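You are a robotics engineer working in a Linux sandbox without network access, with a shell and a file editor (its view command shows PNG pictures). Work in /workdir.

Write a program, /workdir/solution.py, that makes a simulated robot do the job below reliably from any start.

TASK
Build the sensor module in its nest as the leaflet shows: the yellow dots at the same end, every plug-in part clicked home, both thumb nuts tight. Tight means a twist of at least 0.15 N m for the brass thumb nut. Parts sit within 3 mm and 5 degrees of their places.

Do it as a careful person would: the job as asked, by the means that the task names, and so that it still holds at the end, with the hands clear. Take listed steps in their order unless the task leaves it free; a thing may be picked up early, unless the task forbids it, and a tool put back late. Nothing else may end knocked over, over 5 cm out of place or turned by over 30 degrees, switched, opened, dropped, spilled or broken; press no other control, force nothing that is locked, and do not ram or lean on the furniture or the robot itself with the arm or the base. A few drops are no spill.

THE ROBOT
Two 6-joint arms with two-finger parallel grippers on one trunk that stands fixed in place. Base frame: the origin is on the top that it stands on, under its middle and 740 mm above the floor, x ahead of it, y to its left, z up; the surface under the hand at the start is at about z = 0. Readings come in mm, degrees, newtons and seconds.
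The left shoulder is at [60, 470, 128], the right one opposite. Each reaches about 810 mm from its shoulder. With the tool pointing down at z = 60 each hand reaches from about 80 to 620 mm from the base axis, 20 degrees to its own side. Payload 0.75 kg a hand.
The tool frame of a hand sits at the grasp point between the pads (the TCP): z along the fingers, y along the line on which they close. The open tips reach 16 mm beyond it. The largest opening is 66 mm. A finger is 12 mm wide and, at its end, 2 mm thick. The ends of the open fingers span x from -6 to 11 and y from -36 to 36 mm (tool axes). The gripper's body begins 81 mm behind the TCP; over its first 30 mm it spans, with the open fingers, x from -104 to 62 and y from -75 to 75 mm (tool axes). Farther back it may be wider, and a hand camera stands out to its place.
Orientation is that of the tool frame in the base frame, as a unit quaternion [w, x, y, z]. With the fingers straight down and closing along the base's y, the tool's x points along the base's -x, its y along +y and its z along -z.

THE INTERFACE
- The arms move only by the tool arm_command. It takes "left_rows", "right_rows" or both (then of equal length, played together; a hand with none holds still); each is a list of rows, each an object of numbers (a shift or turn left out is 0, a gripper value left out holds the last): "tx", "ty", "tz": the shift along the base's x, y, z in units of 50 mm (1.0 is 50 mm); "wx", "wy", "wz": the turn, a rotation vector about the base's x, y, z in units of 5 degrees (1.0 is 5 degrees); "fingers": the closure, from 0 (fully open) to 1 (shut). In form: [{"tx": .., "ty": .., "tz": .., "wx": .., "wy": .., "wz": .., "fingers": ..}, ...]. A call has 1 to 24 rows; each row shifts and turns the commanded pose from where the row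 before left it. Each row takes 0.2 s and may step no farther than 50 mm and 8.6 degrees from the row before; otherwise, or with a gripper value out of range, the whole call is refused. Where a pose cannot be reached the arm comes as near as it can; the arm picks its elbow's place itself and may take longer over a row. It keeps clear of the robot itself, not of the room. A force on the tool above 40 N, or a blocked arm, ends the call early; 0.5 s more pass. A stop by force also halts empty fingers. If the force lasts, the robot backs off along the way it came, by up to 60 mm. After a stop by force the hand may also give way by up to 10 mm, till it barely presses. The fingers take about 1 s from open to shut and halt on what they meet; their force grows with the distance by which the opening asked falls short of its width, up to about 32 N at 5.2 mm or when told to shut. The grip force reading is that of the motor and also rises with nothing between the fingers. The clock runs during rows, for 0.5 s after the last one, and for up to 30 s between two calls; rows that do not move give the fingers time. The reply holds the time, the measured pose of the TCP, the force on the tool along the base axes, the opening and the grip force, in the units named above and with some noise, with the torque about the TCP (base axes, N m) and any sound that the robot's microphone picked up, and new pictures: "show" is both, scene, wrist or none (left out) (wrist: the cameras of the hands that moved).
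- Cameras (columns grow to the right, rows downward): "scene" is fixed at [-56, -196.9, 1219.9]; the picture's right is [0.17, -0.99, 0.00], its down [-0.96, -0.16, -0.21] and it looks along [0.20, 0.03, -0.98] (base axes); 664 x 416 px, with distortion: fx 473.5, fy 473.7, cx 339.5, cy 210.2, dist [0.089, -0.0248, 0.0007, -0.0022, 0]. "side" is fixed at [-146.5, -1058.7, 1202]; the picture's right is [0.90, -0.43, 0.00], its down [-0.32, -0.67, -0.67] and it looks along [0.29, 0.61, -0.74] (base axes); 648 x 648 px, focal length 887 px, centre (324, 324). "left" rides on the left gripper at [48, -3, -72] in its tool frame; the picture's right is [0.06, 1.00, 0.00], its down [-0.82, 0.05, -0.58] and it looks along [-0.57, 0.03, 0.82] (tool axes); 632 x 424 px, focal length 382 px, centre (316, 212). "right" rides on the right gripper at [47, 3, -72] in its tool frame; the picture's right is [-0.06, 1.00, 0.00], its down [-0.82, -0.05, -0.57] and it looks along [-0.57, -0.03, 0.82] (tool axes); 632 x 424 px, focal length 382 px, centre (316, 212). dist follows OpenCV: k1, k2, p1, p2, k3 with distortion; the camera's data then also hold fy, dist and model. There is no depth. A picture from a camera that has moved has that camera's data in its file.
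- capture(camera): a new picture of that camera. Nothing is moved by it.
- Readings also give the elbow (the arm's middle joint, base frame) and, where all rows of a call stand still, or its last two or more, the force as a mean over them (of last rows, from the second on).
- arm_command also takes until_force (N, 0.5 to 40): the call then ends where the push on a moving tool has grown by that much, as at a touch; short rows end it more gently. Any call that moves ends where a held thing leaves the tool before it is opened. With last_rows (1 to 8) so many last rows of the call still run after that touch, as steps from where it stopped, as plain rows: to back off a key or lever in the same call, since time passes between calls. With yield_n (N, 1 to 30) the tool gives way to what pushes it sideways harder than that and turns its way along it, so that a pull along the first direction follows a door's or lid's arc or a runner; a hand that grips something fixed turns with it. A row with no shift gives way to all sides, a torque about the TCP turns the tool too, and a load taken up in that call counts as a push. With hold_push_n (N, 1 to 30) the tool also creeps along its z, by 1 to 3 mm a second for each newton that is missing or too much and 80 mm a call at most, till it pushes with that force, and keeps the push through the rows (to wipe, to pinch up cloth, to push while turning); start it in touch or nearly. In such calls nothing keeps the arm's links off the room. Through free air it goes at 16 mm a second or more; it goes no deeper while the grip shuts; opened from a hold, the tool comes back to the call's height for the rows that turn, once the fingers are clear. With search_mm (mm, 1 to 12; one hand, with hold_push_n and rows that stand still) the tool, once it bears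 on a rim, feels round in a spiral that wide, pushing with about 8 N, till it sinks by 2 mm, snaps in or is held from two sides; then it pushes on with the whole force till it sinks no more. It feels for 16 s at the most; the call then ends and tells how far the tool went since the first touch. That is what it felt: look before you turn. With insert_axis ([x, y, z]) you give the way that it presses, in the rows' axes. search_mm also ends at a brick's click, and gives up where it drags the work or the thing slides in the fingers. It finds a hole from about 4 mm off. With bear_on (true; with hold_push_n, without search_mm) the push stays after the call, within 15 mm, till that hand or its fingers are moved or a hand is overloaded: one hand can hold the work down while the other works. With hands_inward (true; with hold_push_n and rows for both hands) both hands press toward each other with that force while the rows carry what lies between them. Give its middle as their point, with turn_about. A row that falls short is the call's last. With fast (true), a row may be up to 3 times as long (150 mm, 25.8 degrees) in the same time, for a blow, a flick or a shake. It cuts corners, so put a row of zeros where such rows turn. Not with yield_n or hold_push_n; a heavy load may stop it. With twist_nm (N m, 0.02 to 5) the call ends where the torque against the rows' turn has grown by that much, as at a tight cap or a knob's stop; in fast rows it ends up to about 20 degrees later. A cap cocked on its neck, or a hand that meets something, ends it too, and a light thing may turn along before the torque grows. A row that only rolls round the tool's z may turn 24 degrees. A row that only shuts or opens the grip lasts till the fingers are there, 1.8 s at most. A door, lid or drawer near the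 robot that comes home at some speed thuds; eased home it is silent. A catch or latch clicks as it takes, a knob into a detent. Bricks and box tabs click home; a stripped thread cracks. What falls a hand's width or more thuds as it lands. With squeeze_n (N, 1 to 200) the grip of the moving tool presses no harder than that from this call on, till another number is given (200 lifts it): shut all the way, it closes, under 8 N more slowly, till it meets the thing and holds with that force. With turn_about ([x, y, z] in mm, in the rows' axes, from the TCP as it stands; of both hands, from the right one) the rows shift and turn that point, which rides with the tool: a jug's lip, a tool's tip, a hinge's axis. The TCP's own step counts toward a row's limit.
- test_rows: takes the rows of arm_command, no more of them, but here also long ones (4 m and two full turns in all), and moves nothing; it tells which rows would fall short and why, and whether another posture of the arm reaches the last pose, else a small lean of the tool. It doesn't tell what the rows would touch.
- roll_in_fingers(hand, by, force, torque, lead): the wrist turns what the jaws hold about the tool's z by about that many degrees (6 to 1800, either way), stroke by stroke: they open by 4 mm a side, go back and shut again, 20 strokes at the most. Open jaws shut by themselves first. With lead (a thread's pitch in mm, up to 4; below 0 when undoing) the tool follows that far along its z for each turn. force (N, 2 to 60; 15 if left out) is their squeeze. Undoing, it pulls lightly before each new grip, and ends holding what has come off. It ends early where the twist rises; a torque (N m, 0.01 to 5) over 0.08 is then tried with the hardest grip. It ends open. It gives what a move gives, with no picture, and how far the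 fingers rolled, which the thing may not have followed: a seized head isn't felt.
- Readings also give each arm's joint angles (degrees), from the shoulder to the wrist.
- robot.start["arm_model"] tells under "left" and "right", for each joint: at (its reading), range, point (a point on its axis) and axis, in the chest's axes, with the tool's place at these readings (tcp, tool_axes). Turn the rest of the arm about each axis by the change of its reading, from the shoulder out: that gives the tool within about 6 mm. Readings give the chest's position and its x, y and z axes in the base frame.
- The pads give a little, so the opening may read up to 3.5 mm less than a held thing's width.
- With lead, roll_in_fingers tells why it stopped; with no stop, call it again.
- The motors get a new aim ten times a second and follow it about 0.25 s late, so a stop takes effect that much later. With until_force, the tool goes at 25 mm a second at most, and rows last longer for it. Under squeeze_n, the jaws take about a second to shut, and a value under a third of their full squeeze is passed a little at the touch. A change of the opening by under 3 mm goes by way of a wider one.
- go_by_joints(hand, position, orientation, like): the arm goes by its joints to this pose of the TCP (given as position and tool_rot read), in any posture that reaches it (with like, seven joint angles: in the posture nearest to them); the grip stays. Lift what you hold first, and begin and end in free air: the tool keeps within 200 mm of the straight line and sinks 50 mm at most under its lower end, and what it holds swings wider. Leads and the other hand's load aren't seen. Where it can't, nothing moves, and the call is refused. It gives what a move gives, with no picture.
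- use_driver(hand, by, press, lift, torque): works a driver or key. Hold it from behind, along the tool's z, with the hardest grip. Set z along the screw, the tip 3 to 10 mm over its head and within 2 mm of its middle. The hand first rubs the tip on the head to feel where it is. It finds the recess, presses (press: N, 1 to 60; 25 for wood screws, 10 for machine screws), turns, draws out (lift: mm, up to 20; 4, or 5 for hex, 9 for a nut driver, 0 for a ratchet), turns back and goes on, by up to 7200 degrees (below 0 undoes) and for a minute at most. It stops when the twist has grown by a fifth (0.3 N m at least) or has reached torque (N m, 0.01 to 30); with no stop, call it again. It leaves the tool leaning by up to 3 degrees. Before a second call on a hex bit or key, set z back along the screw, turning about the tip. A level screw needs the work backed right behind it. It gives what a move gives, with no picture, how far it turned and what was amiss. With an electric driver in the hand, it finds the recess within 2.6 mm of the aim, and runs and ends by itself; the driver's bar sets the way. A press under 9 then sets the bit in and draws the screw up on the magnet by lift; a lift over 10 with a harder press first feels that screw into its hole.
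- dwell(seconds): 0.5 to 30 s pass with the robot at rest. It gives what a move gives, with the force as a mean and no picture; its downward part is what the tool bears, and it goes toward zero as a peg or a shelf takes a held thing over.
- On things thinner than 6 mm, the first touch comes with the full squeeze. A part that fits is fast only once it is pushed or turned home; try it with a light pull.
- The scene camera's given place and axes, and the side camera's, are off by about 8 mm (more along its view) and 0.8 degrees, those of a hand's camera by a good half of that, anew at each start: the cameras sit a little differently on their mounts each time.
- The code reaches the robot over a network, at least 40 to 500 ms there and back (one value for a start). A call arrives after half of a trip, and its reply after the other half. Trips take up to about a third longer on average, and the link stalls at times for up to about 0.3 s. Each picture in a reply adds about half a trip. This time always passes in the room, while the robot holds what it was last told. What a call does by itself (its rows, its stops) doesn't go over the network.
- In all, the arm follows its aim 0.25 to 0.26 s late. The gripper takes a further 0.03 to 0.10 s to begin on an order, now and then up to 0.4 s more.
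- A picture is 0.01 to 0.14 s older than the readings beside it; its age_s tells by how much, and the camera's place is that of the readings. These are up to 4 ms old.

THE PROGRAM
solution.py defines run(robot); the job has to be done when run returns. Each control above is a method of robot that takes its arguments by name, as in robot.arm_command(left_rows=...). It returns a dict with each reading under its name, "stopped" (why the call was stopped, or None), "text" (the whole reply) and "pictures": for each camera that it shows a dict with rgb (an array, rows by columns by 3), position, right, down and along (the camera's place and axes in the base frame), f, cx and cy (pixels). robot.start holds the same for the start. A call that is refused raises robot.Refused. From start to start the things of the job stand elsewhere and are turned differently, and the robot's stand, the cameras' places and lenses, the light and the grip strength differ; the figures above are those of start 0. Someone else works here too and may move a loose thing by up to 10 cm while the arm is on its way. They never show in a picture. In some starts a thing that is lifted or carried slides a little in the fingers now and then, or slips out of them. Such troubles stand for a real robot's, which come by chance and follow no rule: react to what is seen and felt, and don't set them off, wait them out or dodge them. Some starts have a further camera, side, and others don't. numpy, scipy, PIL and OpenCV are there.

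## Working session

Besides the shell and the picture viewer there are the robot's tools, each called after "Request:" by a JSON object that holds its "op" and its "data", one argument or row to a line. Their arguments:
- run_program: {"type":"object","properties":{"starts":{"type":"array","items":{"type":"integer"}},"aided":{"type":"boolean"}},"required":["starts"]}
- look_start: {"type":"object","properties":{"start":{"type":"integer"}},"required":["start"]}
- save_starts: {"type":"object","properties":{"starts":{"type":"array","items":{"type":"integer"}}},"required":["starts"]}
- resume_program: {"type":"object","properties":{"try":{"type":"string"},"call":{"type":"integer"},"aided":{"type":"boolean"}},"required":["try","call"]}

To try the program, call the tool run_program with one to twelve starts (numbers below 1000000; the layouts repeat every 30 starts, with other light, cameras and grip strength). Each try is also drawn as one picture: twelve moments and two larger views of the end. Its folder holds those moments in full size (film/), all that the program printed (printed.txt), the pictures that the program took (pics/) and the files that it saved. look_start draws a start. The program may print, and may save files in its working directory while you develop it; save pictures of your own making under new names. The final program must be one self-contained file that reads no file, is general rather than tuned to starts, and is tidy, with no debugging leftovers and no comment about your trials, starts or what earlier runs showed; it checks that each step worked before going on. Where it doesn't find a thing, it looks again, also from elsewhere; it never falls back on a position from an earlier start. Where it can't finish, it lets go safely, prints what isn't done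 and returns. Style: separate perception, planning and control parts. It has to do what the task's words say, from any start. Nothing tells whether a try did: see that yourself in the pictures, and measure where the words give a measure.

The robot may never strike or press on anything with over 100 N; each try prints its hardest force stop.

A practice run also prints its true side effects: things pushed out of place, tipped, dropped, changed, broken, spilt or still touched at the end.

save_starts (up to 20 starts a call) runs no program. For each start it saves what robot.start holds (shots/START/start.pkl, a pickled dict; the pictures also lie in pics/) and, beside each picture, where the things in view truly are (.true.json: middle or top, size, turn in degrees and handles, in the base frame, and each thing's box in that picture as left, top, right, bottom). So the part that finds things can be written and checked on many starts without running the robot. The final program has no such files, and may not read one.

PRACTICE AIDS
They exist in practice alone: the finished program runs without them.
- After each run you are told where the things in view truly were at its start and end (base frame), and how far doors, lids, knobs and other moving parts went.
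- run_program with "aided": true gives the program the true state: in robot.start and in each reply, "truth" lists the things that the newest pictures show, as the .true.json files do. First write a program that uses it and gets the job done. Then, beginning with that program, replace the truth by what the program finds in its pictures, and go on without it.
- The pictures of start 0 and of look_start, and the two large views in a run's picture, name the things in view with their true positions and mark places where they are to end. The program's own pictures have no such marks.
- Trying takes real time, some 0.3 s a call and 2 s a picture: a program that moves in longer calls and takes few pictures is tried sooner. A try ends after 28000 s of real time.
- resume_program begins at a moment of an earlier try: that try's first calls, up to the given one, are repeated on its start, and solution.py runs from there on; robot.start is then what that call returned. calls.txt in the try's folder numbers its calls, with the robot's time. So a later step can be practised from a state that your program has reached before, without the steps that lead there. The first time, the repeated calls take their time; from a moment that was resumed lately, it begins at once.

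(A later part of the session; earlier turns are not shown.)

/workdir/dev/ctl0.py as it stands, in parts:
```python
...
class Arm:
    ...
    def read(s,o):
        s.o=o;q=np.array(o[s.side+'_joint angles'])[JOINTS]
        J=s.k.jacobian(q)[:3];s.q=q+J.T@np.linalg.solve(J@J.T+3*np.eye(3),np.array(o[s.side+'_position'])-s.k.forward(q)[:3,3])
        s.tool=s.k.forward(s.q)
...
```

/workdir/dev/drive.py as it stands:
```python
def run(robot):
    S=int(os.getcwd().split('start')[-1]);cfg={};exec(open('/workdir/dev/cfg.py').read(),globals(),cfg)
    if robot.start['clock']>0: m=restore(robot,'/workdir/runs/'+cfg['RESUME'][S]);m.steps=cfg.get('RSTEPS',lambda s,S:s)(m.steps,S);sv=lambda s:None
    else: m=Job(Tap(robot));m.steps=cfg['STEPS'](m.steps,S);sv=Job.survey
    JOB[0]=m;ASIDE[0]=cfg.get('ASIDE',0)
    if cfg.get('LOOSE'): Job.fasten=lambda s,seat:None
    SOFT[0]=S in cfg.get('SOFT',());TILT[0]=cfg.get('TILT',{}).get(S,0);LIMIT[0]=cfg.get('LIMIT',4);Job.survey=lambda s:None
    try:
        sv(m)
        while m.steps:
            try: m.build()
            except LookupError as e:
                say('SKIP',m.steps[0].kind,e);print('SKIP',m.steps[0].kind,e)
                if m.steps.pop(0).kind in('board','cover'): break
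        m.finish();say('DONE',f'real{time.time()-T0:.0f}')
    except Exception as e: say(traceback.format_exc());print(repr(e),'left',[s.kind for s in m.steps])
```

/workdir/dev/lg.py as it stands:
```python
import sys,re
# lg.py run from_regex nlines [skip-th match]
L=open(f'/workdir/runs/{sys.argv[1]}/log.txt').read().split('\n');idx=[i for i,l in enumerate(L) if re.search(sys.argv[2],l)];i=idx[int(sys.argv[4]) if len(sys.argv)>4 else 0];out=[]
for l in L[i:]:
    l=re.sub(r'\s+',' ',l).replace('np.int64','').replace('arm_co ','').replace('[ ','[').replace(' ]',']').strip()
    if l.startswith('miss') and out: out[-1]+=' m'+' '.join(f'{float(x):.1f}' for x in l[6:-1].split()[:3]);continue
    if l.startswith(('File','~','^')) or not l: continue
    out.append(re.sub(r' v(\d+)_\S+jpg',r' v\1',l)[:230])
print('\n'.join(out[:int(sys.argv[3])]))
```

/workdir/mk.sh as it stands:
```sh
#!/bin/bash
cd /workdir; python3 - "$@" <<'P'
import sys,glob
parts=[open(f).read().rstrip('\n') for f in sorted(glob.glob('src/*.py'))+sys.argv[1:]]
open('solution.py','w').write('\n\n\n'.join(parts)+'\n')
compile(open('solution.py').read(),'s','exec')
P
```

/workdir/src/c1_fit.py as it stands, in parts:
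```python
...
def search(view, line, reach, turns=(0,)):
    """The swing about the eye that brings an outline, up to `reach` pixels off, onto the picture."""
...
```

Request:
{"op": "run_program", "data": {
  "starts": [41,0,1,3,7,10,12,25],
  "aided": true
}}

```text
start 41: the program ran to its end; ended at 448 s after 226 calls; force stops 0; side effects: none; picture: runs/035_start41/film.png
truly, at the start (base frame, mm): circuit board middle [194.0, -275.0, 5.0], turned -6.0 degrees; clear cover middle [379.0, -332.0, 28.0], turned -107.0 degrees; spacer middle [418.0, 314.0, 7.0], turned -112.0 degrees; spacer middle [343.0, 283.0, 15.0], turned -59.0 degrees; spacer middle [3.0, 262.0, 7.0], turned 36.0 degrees; spacer middle [365.0, 7.0, 7.0], turned 162.0 degrees; terminal plug middle [284.0, 305.0, 20.0], turned -114.0 degrees; blade fuse middle [92.0, 75.0, 5.0], turned 91.0 degrees; blade fuse middle [92.0, 211.0, 5.0], turned -162.0 degrees; relay middle [410.0, 132.0, 16.0], turned -148.0 degrees; red sensor card middle [190.0, 205.0, 25.0], turned -90.0 degrees; blue sensor card middle [250.0, 355.0, 25.0], turned -90.0 degrees; yellow sensor card middle [190.0, 305.0, 25.0], turned -90.0 degrees; terminal plug middle [220.0, 142.0, 7.0], turned 63.0 degrees; brass thumb nut middle [446.0, 358.0, 8.0], turned 116.0 degrees; brass thumb nut middle [421.0, 206.0, 8.0], turned 35.0 degrees
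truly, at the end (base frame, mm): circuit board middle [194.0, -275.0, 5.0], turned -6.0 degrees; clear cover middle [219.0, -51.0, 56.0], turned -90.0 degrees; spacer middle [234.0, 32.0, 35.0], turned 164.0 degrees; spacer middle [205.0, 32.0, 35.0], turned 168.0 degrees; spacer middle [205.0, -134.0, 35.0], turned -127.0 degrees; spacer middle [235.0, -133.0, 35.0], turned -99.0 degrees; terminal plug middle [284.0, 305.0, 20.0], turned -113.0 degrees; blade fuse middle [92.0, 75.0, 5.0], turned 91.0 degrees; blade fuse middle [92.0, 211.0, 5.0], turned -162.0 degrees; relay middle [410.0, 132.0, 16.0], turned -148.0 degrees; red sensor card middle [190.0, 205.0, 25.0], turned -90.0 degrees; blue sensor card middle [250.0, 355.0, 25.0], turned -90.0 degrees; yellow sensor card middle [190.0, 305.0, 25.0], turned -90.0 degrees; terminal plug middle [220.0, 142.0, 7.0], turned 63.0 degrees; brass thumb nut middle [219.0, 81.0, 47.0], turned -168.0 degrees; brass thumb nut middle [220.0, -183.0, 47.0], turned 133.0 degrees

start 0: the program ran to its end; ended at 516 s after 220 calls; force stops 0; side effects: none; picture: runs/035_start0/film.png
truly, at the start (base frame, mm): circuit board middle [89.0, -280.0, 5.0], turned -172.0 degrees; clear cover middle [415.0, -524.0, 28.0], turned -89.0 degrees; spacer middle [430.0, 93.0, 7.0], turned 147.0 degrees; spacer middle [168.0, 64.0, 7.0], turned -165.0 degrees; spacer middle [284.0, 397.0, 7.0], turned 35.0 degrees; spacer middle [475.0, 244.0, 7.0], turned -13.0 degrees; terminal plug middle [244.0, 280.0, 15.0], turned 59.0 degrees; blade fuse middle [381.0, -90.0, 5.0], turned 113.0 degrees; blade fuse middle [146.0, -94.0, 5.0], turned 145.0 degrees; relay middle [164.0, -147.0, 16.0], turned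 -65.0 degrees; red sensor card middle [237.0, 159.0, 25.0], turned -92.0 degrees; blue sensor card middle [301.0, 308.0, 25.0], turned -92.0 degrees; yellow sensor card middle [239.0, 259.0, 25.0], turned -92.0 degrees; terminal plug middle [62.0, 175.0, 12.0], turned -12.0 degrees; brass thumb nut middle [387.0, 301.0, 16.0], turned 164.0 degrees; brass thumb nut middle [352.0, 180.0, 16.0], turned -28.0 degrees
truly, at the end (base frame, mm): circuit board middle [89.0, -280.0, 5.0], turned -172.0 degrees; clear cover middle [270.0, -100.0, 56.0], turned 90.0 degrees; spacer middle [255.0, -184.0, 35.0], turned 160.0 degrees; spacer middle [255.0, -18.0, 35.0], turned 105.0 degrees; spacer middle [285.0, -18.0, 35.0], turned -73.0 degrees; terminal plug middle [244.0, 280.0, 15.0], turned 66.0 degrees; blade fuse middle [381.0, -90.0, 5.0], turned 113.0 degrees; blade fuse middle [146.0, -94.0, 5.0], turned 145.0 degrees; relay middle [164.0, -147.0, 16.0], turned -65.0 degrees; red sensor card middle [237.0, 159.0, 25.0], turned -92.0 degrees; blue sensor card middle [301.0, 308.0, 25.0], turned -92.0 degrees; yellow sensor card middle [239.0, 259.0, 25.0], turned -92.0 degrees; terminal plug middle [62.0, 175.0, 12.0], turned -12.0 degrees; brass thumb nut middle [270.0, 31.0, 47.0], turned 128.0 degrees; brass thumb nut middle [270.0, -233.0, 47.0], turned -43.0 degrees; board rest middle [250.0, -430.0, 7.0], turned -90.0 degrees

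start 1: the program ran to its end; ended at 544 s after 261 calls; force stops 0; side effects: none; picture: runs/035_start1/film.png
truly, at the start (base frame, mm): circuit board middle [22.0, -265.0, 5.0], turned -149.0 degrees; clear cover middle [330.0, -477.0, 28.0], turned -88.0 degrees; spacer middle [533.0, 148.0, 7.0], turned 42.0 degrees; spacer middle [368.0, -157.0, 7.0], turned 98.0 degrees; spacer middle [72.0, 197.0, 7.0], turned -34.0 degrees; spacer middle [302.0, -200.0, 7.0], turned -21.0 degrees; terminal plug middle [332.0, 172.0, 20.0], turned 94.0 degrees; blade fuse middle [222.0, 344.0, 5.0], turned 78.0 degrees; blade fuse middle [359.0, 14.0, 5.0], turned 161.0 degrees; relay middle [335.0, 277.0, 24.0], turned -129.0 degrees; red sensor card middle [190.0, 105.0, 25.0], turned -90.0 degrees; blue sensor card middle [250.0, 255.0, 25.0], turned -90.0 degrees; yellow sensor card middle [190.0, 205.0, 25.0], turned -90.0 degrees; terminal plug middle [346.0, 138.0, 20.0], turned 50.0 degrees; brass thumb nut middle [462.0, 82.0, 8.0], turned 147.0 degrees; brass thumb nut middle [368.0, -69.0, 8.0], turned 111.0 degrees
truly, at the end (base frame, mm): circuit board middle [22.0, -265.0, 5.0], turned -149.0 degrees; clear cover middle [220.0, -150.0, 56.0], turned 90.0 degrees; spacer middle [234.0, -234.0, 35.0], turned -57.0 degrees; spacer middle [234.0, -68.0, 35.0], turned 78.0 degrees; spacer middle [205.0, -234.0, 35.0], turned 24.0 degrees; spacer middle [205.0, -68.0, 35.0], turned -106.0 degrees; terminal plug middle [332.0, 172.0, 20.0], turned 94.0 degrees; blade fuse middle [222.0, 344.0, 5.0], turned 78.0 degrees; blade fuse middle [359.0, 14.0, 5.0], turned 161.0 degrees; relay middle [335.0, 277.0, 24.0], turned -129.0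 degrees; red sensor card middle [190.0, 105.0, 25.0], turned -90.0 degrees; blue sensor card middle [250.0, 255.0, 25.0], turned -90.0 degrees; yellow sensor card middle [190.0, 205.0, 25.0], turned -90.0 degrees; terminal plug middle [346.0, 138.0, 20.0], turned 50.0 degrees; brass thumb nut middle [219.0, -19.0, 47.0], turned -108.0 degrees; brass thumb nut middle [219.0, -283.0, 47.0], turned -15.0 degrees
nut: the nut has shifted too far in the fingers
nut: the nut isn't where it was seen

start 3: the program ran to its end; ended at 552 s after 278 calls; force stops 0; side effects: none; picture: runs/035_start3/film.png
truly, at the start (base frame, mm): circuit board middle [8.0, -250.0, 5.0], turned 92.0 degrees; clear cover middle [340.0, -293.0, 28.0], turned 96.0 degrees; spacer middle [313.0, 140.0, 7.0], turned 76.0 degrees; spacer middle [371.0, 453.0, 7.0], turned 19.0 degrees; spacer middle [418.0, 104.0, 7.0], turned 147.0 degrees; spacer middle [307.0, -38.0, 7.0], turned -153.0 degrees; terminal plug middle [301.0, 304.0, 20.0], turned -9.0 degrees; blade fuse middle [210.0, 186.0, 13.0], turned 104.0 degrees; blade fuse middle [373.0, -72.0, 5.0], turned 137.0 degrees; relay middle [197.0, 282.0, 24.0], turned -32.0 degrees; red sensor card middle [169.0, 224.0, 25.0], turned -95.0 degrees; blue sensor card middle [243.0, 368.0, 25.0], turned -95.0 degrees; yellow sensor card middle [179.0, 323.0, 25.0], turned -95.0 degrees; terminal plug middle [284.0, 150.0, 7.0], turned 102.0 degrees; brass thumb nut middle [486.0, 298.0, 8.0], turned 171.0 degrees; brass thumb nut middle [362.0, 91.0, 8.0], turned 135.0 degrees
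truly, at the end (base frame, mm): circuit board middle [8.0, -250.0, 5.0], turned 92.0 degrees; clear cover middle [221.0, -51.0, 56.0], turned 90.0 degrees; spacer middle [235.0, -133.0, 35.0], turned -168.0 degrees; spacer middle [235.0, 33.0, 35.0], turned -55.0 degrees; spacer middle [205.0, -133.0, 35.0], turned 6.0 degrees; spacer middle [206.0, 33.0, 35.0], turned 125.0 degrees; terminal plug middle [301.0, 304.0, 20.0], turned -9.0 degrees; blade fuse middle [210.0, 186.0, 13.0], turned 104.0 degrees; blade fuse middle [373.0, -72.0, 5.0], turned 137.0 degrees; relay middle [197.0, 282.0, 24.0], turned -32.0 degrees; red sensor card middle [169.0, 224.0, 25.0], turned -95.0 degrees; blue sensor card middle [243.0, 368.0, 25.0], turned -95.0 degrees; yellow sensor card middle [179.0, 323.0, 25.0], turned -95.0 degrees; terminal plug middle [284.0, 150.0, 7.0], turned 102.0 degrees; brass thumb nut middle [220.0, -182.0, 47.0], turned 165.0 degrees; brass thumb nut middle [221.0, 82.0, 47.0], turned -106.0 degrees
spacer: the spacer doesn't sit right

start 7: the program ran to its end; ended at 551 s after 261 calls; force stops 0; side effects: none; picture: runs/035_start7/film.png
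truly, at the start (base frame, mm): circuit board middle [107.0, -205.0, 5.0], turned 100.0 degrees; clear cover middle [348.0, -303.0, 28.0], turned -91.0 degrees; spacer middle [158.0, 641.0, 7.0], turned -118.0 degrees; spacer middle [95.0, 346.0, 7.0], turned -66.0 degrees; spacer middle [231.0, 583.0, 7.0], turned -100.0 degrees; spacer middle [294.0, 564.0, 7.0], turned -123.0 degrees; terminal plug middle [366.0, 439.0, 20.0], turned -88.0 degrees; blade fuse middle [405.0, 242.0, 5.0], turned -43.0 degrees; blade fuse middle [390.0, 42.0, 5.0], turned 5.0 degrees; relay middle [150.0, 202.0, 16.0], turned -10.0 degrees; red sensor card middle [240.0, 355.0, 25.0], turned -90.0 degrees; blue sensor card middle [300.0, 505.0, 25.0], turned -90.0 degrees; yellow sensor card middle [240.0, 455.0, 25.0], turned -90.0 degrees; terminal plug middle [165.0, 278.0, 12.0], turned 29.0 degrees; brass thumb nut middle [396.0, 475.0, 16.0], turned -90.0 degrees; brass thumb nut middle [440.0, 420.0, 12.0], turned -84.0 degrees
truly, at the end (base frame, mm): circuit board middle [107.0, -205.0, 5.0], turned 100.0 degrees; clear cover middle [269.0, 100.0, 56.0], turned 90.0 degrees; spacer middle [255.0, 183.0, 35.0], turned 91.0 degrees; spacer middle [284.0, 183.0, 35.0], turned -53.0 degrees; spacer middle [284.0, 17.0, 35.0], turned 138.0 degrees; spacer middle [254.0, 17.0, 35.0], turned 56.0 degrees; terminal plug middle [366.0, 439.0, 20.0], turned -88.0 degrees; blade fuse middle [405.0, 242.0, 5.0], turned -43.0 degrees; blade fuse middle [390.0, 42.0, 5.0], turned 5.0 degrees; relay middle [150.0, 202.0, 16.0], turned -10.0 degrees; red sensor card middle [240.0, 355.0, 25.0], turned -90.0 degrees; blue sensor card middle [300.0, 505.0, 25.0], turned -90.0 degrees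; yellow sensor card middle [240.0, 455.0, 25.0], turned -90.0 degrees; terminal plug middle [165.0, 278.0, 12.0], turned 29.0 degrees; brass thumb nut middle [269.0, 232.0, 47.0], turned -45.0 degrees; brass thumb nut middle [269.0, -32.0, 47.0], turned 157.0 degrees
spacer: the spacer doesn't sit right
nut: the nut has shifted too far in the fingers

start 10: the program ran to its end; ended at 720 s after 329 calls; force stops 0; side effects: none; picture: runs/035_start10/film.png
truly, at the start (base frame, mm): circuit board middle [72.0, -217.0, 5.0], turned -86.0 degrees; clear cover middle [399.0, -423.0, 28.0], turned 103.0 degrees; spacer middle [440.0, 113.0, 7.0], turned -26.0 degrees; spacer middle [174.0, -39.0, 7.0], turned 167.0 degrees; spacer middle [447.0, -22.0, 7.0], turned -104.0 degrees; spacer middle [351.0, 85.0, 7.0], turned -178.0 degrees; terminal plug middle [320.0, 240.0, 20.0], turned 2.0 degrees; blade fuse middle [484.0, 357.0, 5.0], turned 155.0 degrees; blade fuse middle [369.0, -179.0, 5.0], turned -112.0 degrees; relay middle [98.0, 22.0, 16.0], turned 117.0 degrees; red sensor card middle [240.0, 155.0, 25.0], turned -90.0 degrees; blue sensor card middle [300.0, 305.0, 25.0], turned -90.0 degrees; yellow sensor card middle [240.0, 255.0, 25.0], turned -90.0 degrees; terminal plug middle [383.0, 180.0, 20.0], turned 35.0 degrees; brass thumb nut middle [524.0, 216.0, 8.0], turned -144.0 degrees; brass thumb nut middle [438.0, 63.0, 8.0], turned -44.0 degrees
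truly, at the end (base frame, mm): circuit board middle [72.0, -217.0, 5.0], turned -86.0 degrees; clear cover middle [269.0, -99.0, 56.0], turned -90.0 degrees; spacer middle [255.0, -182.0, 35.0], turned 22.0 degrees; spacer middle [255.0, -17.0, 35.0], turned 125.0 degrees; spacer middle [285.0, -183.0, 35.0], turned -133.0 degrees; spacer middle [285.0, -17.0, 35.0], turned 126.0 degrees; terminal plug middle [320.0, 240.0, 20.0], turned 2.0 degrees; blade fuse middle [484.0, 357.0, 5.0], turned 155.0 degrees; blade fuse middle [369.0, -179.0, 5.0], turned -112.0 degrees; relay middle [98.0, 22.0, 16.0], turned 117.0 degrees; red sensor card middle [240.0, 155.0, 25.0], turned -90.0 degrees; blue sensor card middle [300.0, 305.0, 25.0], turned -90.0 degrees; yellow sensor card middle [240.0, 255.0, 25.0], turned -90.0 degrees; terminal plug middle [383.0, 180.0, 20.0], turned 35.0 degrees; brass thumb nut middle [270.0, -232.0, 47.0], turned 136.0 degrees; brass thumb nut middle [270.0, 32.0, 47.0], turned -66.0 degrees
spacer: the spacer doesn't sit right
nut: the nut has shifted too far in the fingers
nut: the nut has shifted too far in the fingers

start 12: the program ran to its end; ended at 524 s after 229 calls; force stops 0; side effects: none; picture: runs/035_start12/film.png
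truly, at the start (base frame, mm): circuit board middle [79.0, -285.0, 5.0], turned 42.0 degrees; clear cover middle [378.0, -404.0, 28.0], turned -85.0 degrees; spacer middle [489.0, 319.0, 7.0], turned 21.0 degrees; spacer middle [263.0, 221.0, 15.0], turned 159.0 degrees; spacer middle [348.0, 414.0, 15.0], turned 140.0 degrees; spacer middle [404.0, 489.0, 7.0], turned 28.0 degrees; terminal plug middle [300.0, 355.0, 21.0], turned -90.0 degrees; blade fuse middle [93.0, 170.0, 5.0], turned 137.0 degrees; blade fuse middle [308.0, 322.0, 15.0], turned -106.0 degrees; relay middle [389.0, 174.0, 16.0], turned 24.0 degrees; red sensor card middle [240.0, 255.0, 25.0], turned -90.0 degrees; blue sensor card middle [300.0, 405.0, 25.0], turned -90.0 degrees; yellow sensor card middle [240.0, 355.0, 25.0], turned -90.0 degrees; terminal plug middle [151.0, 350.0, 12.0], turned 58.0 degrees; brass thumb nut middle [409.0, 342.0, 16.0], turned -107.0 degrees; brass thumb nut middle [372.0, 298.0, 16.0], turned -173.0 degrees
truly, at the end (base frame, mm): circuit board middle [79.0, -285.0, 5.0], turned 42.0 degrees; clear cover middle [270.0, 0.0, 56.0], turned 90.0 degrees; spacer middle [284.0, -84.0, 35.0], turned 37.0 degrees; spacer middle [284.0, 82.0, 35.0], turned 142.0 degrees; spacer middle [255.0, 82.0, 35.0], turned 54.0 degrees; spacer middle [254.0, -84.0, 35.0], turned 87.0 degrees; terminal plug middle [300.0, 355.0, 21.0], turned -90.0 degrees; blade fuse middle [93.0, 170.0, 5.0], turned 137.0 degrees; blade fuse middle [308.0, 322.0, 15.0], turned -106.0 degrees; relay middle [389.0, 174.0, 16.0], turned 24.0 degrees; red sensor card middle [240.0, 255.0, 25.0], turned -90.0 degrees; blue sensor card middle [300.0, 405.0, 25.0], turned -90.0 degrees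; yellow sensor card middle [240.0, 355.0, 25.0], turned -90.0 degrees; terminal plug middle [151.0, 350.0, 12.0], turned 58.0 degrees; brass thumb nut middle [270.0, -133.0, 47.0], turned -30.0 degrees; brass thumb nut middle [269.0, 131.0, 47.0], turned 123.0 degrees
nut: the nut doesn't sit right

start 25: the program ran to its end; ended at 629 s after 290 calls; force stops 1, the hardest at 40 N; side effects: none; picture: runs/035_start25/film.png
truly, at the start (base frame, mm): circuit board middle [148.0, -274.0, 5.0], turned -68.0 degrees; clear cover middle [502.0, -398.0, 28.0], turned 157.0 degrees; spacer middle [480.0, 446.0, 7.0], turned -148.0 degrees; spacer middle [358.0, -28.0, 7.0], turned -24.0 degrees; spacer middle [411.0, 417.0, 15.0], turned -82.0 degrees; spacer middle [283.0, 375.0, 15.0], turned 163.0 degrees; terminal plug middle [339.0, 347.0, 15.0], turned -8.0 degrees; blade fuse middle [135.0, 65.0, 5.0], turned -5.0 degrees; blade fuse middle [399.0, -124.0, 5.0], turned 58.0 degrees; relay middle [314.0, 485.0, 14.0], turned -179.0 degrees; red sensor card middle [248.0, 250.0, 25.0], turned -88.0 degrees; blue sensor card middle [301.0, 402.0, 25.0], turned -88.0 degrees; yellow sensor card middle [244.0, 350.0, 25.0], turned -88.0 degrees; terminal plug middle [257.0, 191.0, 7.0], turned -107.0 degrees; brass thumb nut middle [513.0, 208.0, 8.0], turned -105.0 degrees; brass thumb nut middle [456.0, 162.0, 8.0], turned -115.0 degrees
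truly, at the end (base frame, mm): circuit board middle [148.0, -274.0, 5.0], turned -68.0 degrees; clear cover middle [269.0, 1.0, 56.0], turned -90.0 degrees; spacer middle [284.0, -83.0, 35.0], turned -101.0 degrees; spacer middle [256.0, 83.0, 35.0], turned 105.0 degrees; spacer middle [255.0, -83.0, 35.0], turned -37.0 degrees; spacer middle [285.0, 83.0, 35.0], turned -17.0 degrees; terminal plug middle [339.0, 347.0, 15.0], turned -8.0 degrees; blade fuse middle [135.0, 65.0, 5.0], turned -5.0 degrees; blade fuse middle [399.0, -124.0, 5.0], turned 58.0 degrees; relay middle [314.0, 485.0, 14.0], turned -179.0 degrees; red sensor card middle [248.0, 250.0, 25.0], turned -88.0 degrees; blue sensor card middle [301.0, 402.0, 25.0], turned -88.0 degrees; yellow sensor card middle [244.0, 350.0, 25.0], turned -88.0 degrees; terminal plug middle [257.0, 191.0, 7.0], turned -107.0 degrees; brass thumb nut middle [271.0, 132.0, 47.0], turned -105.0 degrees; brass thumb nut middle [269.0, -132.0, 47.0], turned -108.0 degrees
spacer: the spacer doesn't sit right
spacer: the spacer doesn't sit right
spacer: the left arm stopped: stopped in row 13 (left hand): the force on the tool passed its limit at 40 N (the readings are from after the stop); the commanded pose is now the measured one
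```

```bash
cd /workdir && cat > dev/t90.py <<'P'
import re,glob,sys
import numpy as np
for f in sorted(glob.glob(f'/workdir/runs/{sys.argv[1]}_start*/log.txt')):
    run=f.split('/')[3];L=open(f).read().split('\n');inj=''
    for i,l in enumerate(L):
        if 'INJECT' in l: inj=l.split('INJECT')[1]
        if l.startswith('====='): inj=''
        if l.startswith('  SITS'):
            fo=L[i-1].strip();h=[k for k in L[i-6:i] if k.endswith('H')][-1];F=[k for k in L[i-6:i] if k.startswith('#')][-1]
            nxt=next((k for k in L[i+2:i+12] if k.startswith('SETBACK')),'');T=L[i+1].strip() if 'TRUE' in L[i+1] else ''
            bad='False' in l or nxt or 'MOVED' in fo or not re.search(r'tilt (0|1|2|3|4|5|17\d|180) ',T)
            if bad or len(sys.argv)>2: print(run[4:],l[7:30].split('seat')[0],inj,'|',fo[7:],'| h',np.round([float(x) for x in h.split('[')[1].split(']')[0].split()[:3]],1),re.search(r'w [\d.]+ F \[.*?\]',F)[0],'|',T[5:36],nxt[8:30])
            inj=''
P
python3 dev/t90.py 035; grep -c "SITS" runs/035*/log.txt;  grep -h "ENTER" runs/035*/log.txt | cut -c1-13 | sort | uniq -c; grep -A1 "fit confirm spacer" runs/035_start0/log.txt | cut -c1-120
```

```text
start0 True nut 172   [ 0.4 -3.8  0. ] | l0.63 MOVED [ 1.5 -1.   0. ] | h [ 0.8  0.6 -1.4] w 22.6 F [  7. -16.  -3.] | [270.0, 31.0, 47.0] tilt 0 yaw  
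start1 True spacer 157   [3.2 1.3 0. ] | l0.45 MOVED [-1.5 -1.   0. ] | h [1.3 3.1 1.1] w 10.6 F [1. 0. 8.] | [235.0, -233.0, 38.0] tilt 4 ya 
start1 True nut 203   [-3.4  1.6  0. ] | l0.80 | h [ 3.  -2.2  0.2] w 22.4 F [-2.  2.  9.] | [219.0, -18.0, 48.0] tilt 6 yaw 
start10 True spacer 132   [-2.5  3.4  0. ] | l0.75 | h [-1.   1.6 -1.3] w 10.6 F [2. 2. 6.] | [251.0, -176.0, 35.0] tilt 0 ya the spacer doesn't sit
start10 False spacer 168   [2.3 3.8 0. ] | l0.73 | h [1.2 4.  0.1] w 10.6 F [ 4.  4. 13.] | [288.0, -175.0, 35.0] tilt 1 ya 
start10 True nut 325   [-2.7 -3.4  0. ] | l0.64 MOVED [0. 0. 3.] | h [0.6 0.4 0.3] w 22.4 F [ 0.  2. 13.] | [270.0, -232.0, 47.0] tilt 0 ya 
start12 True nut 168   [-1.6 -3.9  0. ] | l0.73 MOVED [-0.5 -1.  15. ] | h [ 2.1 -0.1  1.4] w 22.8 F [ 1. -1. 10.] | [269.0, 130.0, 48.0] tilt 16 ya 
start12 True nut 204   [ 4.1 -2.9  0. ] | l0.50 MOVED [ 0.  0. -9.] | h [ 1.8 -3.7 -0.4] w 22.3 F [ 1.  2. 14.] | [276.0, -142.0, 49.0] tilt 10 y the nut doesn't sit ri
start25 True spacer 107   [-2.3 -4.7  0. ] | l0.60 MOVED [0. 0. 6.] | h [-2.  -3.4 -0. ] w 10.4 F [  6. -17.  13.] | [250.0, -91.0, 35.0] tilt 4 yaw the spacer doesn't sit
start25 True spacer 128   [-2.3  4.2  0. ] | l0.62 MOVED [ 1. -1.  0.] | h [-0.1  2.8  0.3] w 10.4 F [ 2.  4. 10.] | [252.0, -76.0, 36.0] tilt 8 yaw the spacer doesn't sit
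start25 True nut 285   [-4.1 -1.5  0. ] | l0.92 | h [ 0.1 -2.2  0.2] w 22.4 F [  6. -15.  11.] | [269.0, -134.0, 49.0] tilt 19 y 
start3 True spacer 117   [2.  4.7 0. ] | l0.68 | h [1.7 0.2 0.5] w 11.1 F [ 5. -9. 10.] | [208.0, -126.0, 36.0] tilt 8 ya the spacer doesn't sit
start3 True nut 226   [-1.4  3.8  0. ] | l0.58 MOVED [0. 0. 3.] | h [ 0.8  1.  -1.2] w 22.5 F [ 1. -2.  8.] | [221.0, 81.0, 48.0] tilt 6 yaw  
start41 True nut 222   [ 4.1 -1.2  0. ] | l0.84 MOVED [ 0.  0. -3.] | h [ 1.1  1.  -0.6] w 22.5 F [ 0. -2. 16.] | [220.0, -183.0, 47.0] tilt 0 ya 
start7 True spacer 65   [-2.  -2.7  0. ] | l0.73 | h [-0.4 -3.3 -0.3] w 10.4 F [ 0. -1.  8.] | [282.0, 177.0, 35.0] tilt 0 yaw the spacer doesn't sit
start7 True nut 188   [-3.8 -1.1  0. ] | l0.87 MOVED [ 0.  0. -3.] | h [-0.4 -0.6 -1. ] w 22.2 F [ 1.  0. 10.] | [269.0, 232.0, 47.0] tilt 0 yaw 
start7 False nut 231   [-0.5 -4.6  0. ] | l0.43 MOVED [ -0.5   0.  -18. ] | h [0.2 1.  1.3] w 22.4 F [ 3. -7. 11.] | [269.0, -34.0, 49.0] tilt 14 ya the nut has shifted to
runs/035_start0/log.txt:6
runs/035_start1/log.txt:6
runs/035_start10/log.txt:8
runs/035_start12/log.txt:7
runs/035_start25/log.txt:8
runs/035_start3/log.txt:7
runs/035_start41/log.txt:6
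runs/035_start7/log.txt:8
     69   ENTER False
     70   ENTER True 
  fit confirm spacer sup0.31 n82 [ 1.2 -0.3 -0.2  0.   0.1  0. ] v107_confirm_spacer.jpg
  TRUE [256.0, -18.0, 35.0] tilt 0 yaw 105.0 [28.0, 42.0]
--
  fit confirm spacer sup0.41 n76 [-1.4  0.2  0.1 -0.1  0.1  0. ] v115_confirm_spacer.jpg
  TRUE [284.0, -18.0, 35.0] tilt 0 yaw -73.0 [28.0, 42.0]
--
  fit confirm spacer sup0.73 n37 [ 1.7  0.2  0.2 -0.   0.1  0. ] v125_confirm_spacer.jpg
  TRUE [256.0, -184.0, 35.0] tilt 0 yaw 160.0 [28.0, 42.0]
--
  fit confirm spacer sup0.58 n72 [-1.3  0.7  0.2 -0.3 -0.2  0. ] v147_confirm_spacer.jpg
  TRUE [284.0, -183.0, 35.0] tilt 0 yaw -135.0 [28.0, 42.0]
```

```bash
cd /workdir && python3 - <<'P'
import subprocess
for run in ('035_start25','034_start45','034_start54'):
    L=subprocess.run(f"python3 dev/lg.py {run} '===== spacer' 500",shell=True,capture_output=True,text=True).stdout.split('\n')
    i=[i for i,l in enumerate(L) if l.startswith('SETBACK') and 'stopped' in l][0]
    print(run);print('\n'.join(l[:190] for l in L[i-8:i+3]));print()
P
```

```text
035_start25
follow l0.87
fit sight housing sup0.58 n724 [0.6 -2.1 1.5 0.2 -0. 0.1] v181
INJECT [-2.5 3.2 0.]
#168 t366.0 l r2 [275.9 -83.6 70.7] w 10.9 F [12. -29. 1.] m-0.3 2.3 -0.9
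#169 t367.1 l r2 [276.2 -84.7 72.] w 10.9 F [-10. 26. -3.] m0.1 1.2 0.4
#170 t368.2 l r2 [275.7 -85.1 72.] w 10.9 F [-7. 17. -0.] m-0.4 0.8 0.4
#171 t369.7 l r4 [276.4 -87.5 69.1] w 10.9 F [8. -16. 16.] m0.4 -1.6 21.4
#172 t372.9 l r20 [277.6 -87.2 66.2] w 10.9 F [-6. 17. -4.] stopped in row 13 (left hand): the force on the tool passed its limit at 40 N (the readings are from after the stop); the commande
SETBACK the left arm stopped: stopped in row 13 (left hand): the force on the tool passed its limit at 40 N (the readings are from after the stop); the commanded pose is now the measured one
#173 t374.6 l r5 [278. -88.4 146.9] w 10.9 F [-11. 27. -8.] stops so far: 1, the hardest at 40 N
#174 t375.6 go_by_ l r0 [278.3 -88.9 149.8] w 10.9 F [1. -2. 2.] stops so far: 1, the hardest at 40 N

034_start45
inspected spacer ('[85.6 309.5 0.] tilt0.0 yaw-0.0', 0.1) was [86. 311. 7.] v001
TRUE [83.0, 310.0, 7.0] tilt 0 yaw 60.0 [0.0, 14.0]
plan left 0 20 final cost0.7+3.1 open26,26 tilt20,20 cpu0.2
#30 t88.4 l r15 [89.6 307.2 43.5] w 26.0 F [1. -1. 8.]
fit refit spacer sup0.72 n72 [-0. -0.3 0.2 -0. -0.1 -0.] v002
#31 t89.7 l r2 [89.4 306.4 36.7] w 26.0 F [0. -2. 7.] m0.1 0.5 0.8
#32 t90.8 l r2 [89.6 305.8 20.6] w 26.0 F [-0. -2. 6.] m0.4 -0.0 0.3
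#33 t92.0 l r1 [89.6 305.6 20.1] w 10.5 F [-1. 1. -2.] stopped in row 1 (left hand): the force on the tool passed its limit at 40 N (the readings are from after the stop); the commanded pose
SETBACK the left arm stopped: stopped in row 1 (left hand): the force on the tool passed its limit at 40 N (the readings are from after the stop); the commanded pose is now the measured one
#34 t93.2 l r1 [89.6 305.6 20.1] w 18.5 F [1. 3. -1.] stops so far: 1, the hardest at 40 N
#35 t94.9 l r5 [89.5 306.8 90.3] w 18.5 F [0. 0. -9.] stops so far: 1, the hardest at 40 N

034_start54
CHECKPOINT 77 spacer
===== spacer t197 cpu24 real256 rss304
#78 t200.4 r r12 [30.1 -61.9 152.1] w 65.6 F [3. -12. -2.]
fit inspect mast sup0.49 n102 [-1.5 7.5 -0. 0. 0. 0.] v017
inspected spacer ('[72.9 -33.6 0.] tilt0.0 yaw-0.0', 0.11) was [72. -34. 7.] v018
TRUE [74.0, -41.0, 7.0] tilt 0 yaw -5.0 [0.0, 14.0]
plan right 0 10 final cost0.9+2.7 open26,26 tilt10,10 cpu0.1
#79 t204.8 r r13 [76. -37.2 44.8] w 25.7 F [-1. 3. 6.] right hand out of reach, approached as far as the arm can: row 12 (row 12: the arm would meet the robot's body; short by 10.0 mm and 0.
SETBACK the right arm stopped: out of reach
#80 t206.2 r r1 [75.5 -38.1 43.4] w 33.8 F [-1. 2. 5.]
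#81 t208.1 r r5 [75.6 -40.3 104.1] w 33.8 F [1. -1. -7.]
```

```bash
cd /workdir && cat > dev/cfg.py <<'P'
RESUME={}
STEPS=lambda s,S:s
LIMIT=8
SOFT=(98,)
P
cp -r src bak/src12; ./mk.sh dev/harness.py dev/spy.py dev/drive.py
cat > dev/sum.py <<'P'
import re,glob,sys
for f in sorted(glob.glob(f'/workdir/runs/{sys.argv[1]}_start*/log.txt')):
    s=open(f).read();L=s.split('\n');ev=[];kind=''
    for l in L:
        if l.startswith('====='): kind=l.split(' t')[0][6:]
        if l.startswith(('SETBACK','SKIP')): ev.append(kind+': '+re.sub(r'stopped: stopped in row \d+ \(\w+ hand\):','',l)[:60])
        if l.startswith('  CAUGHT') or l.startswith('  SITS False'): ev.append(kind+':'+l[1:14])
    t=[l for l in L if l.startswith('#')][-1].split()[:2]
    print(f.split('/')[3],*t,'DONE' if 'DONE' in s else L[-3][:80],'snaps',s.count('heard: snap'),'thud',s.count('thud'),'|',' ; '.join(ev))
P
```

```text
(no output)
```

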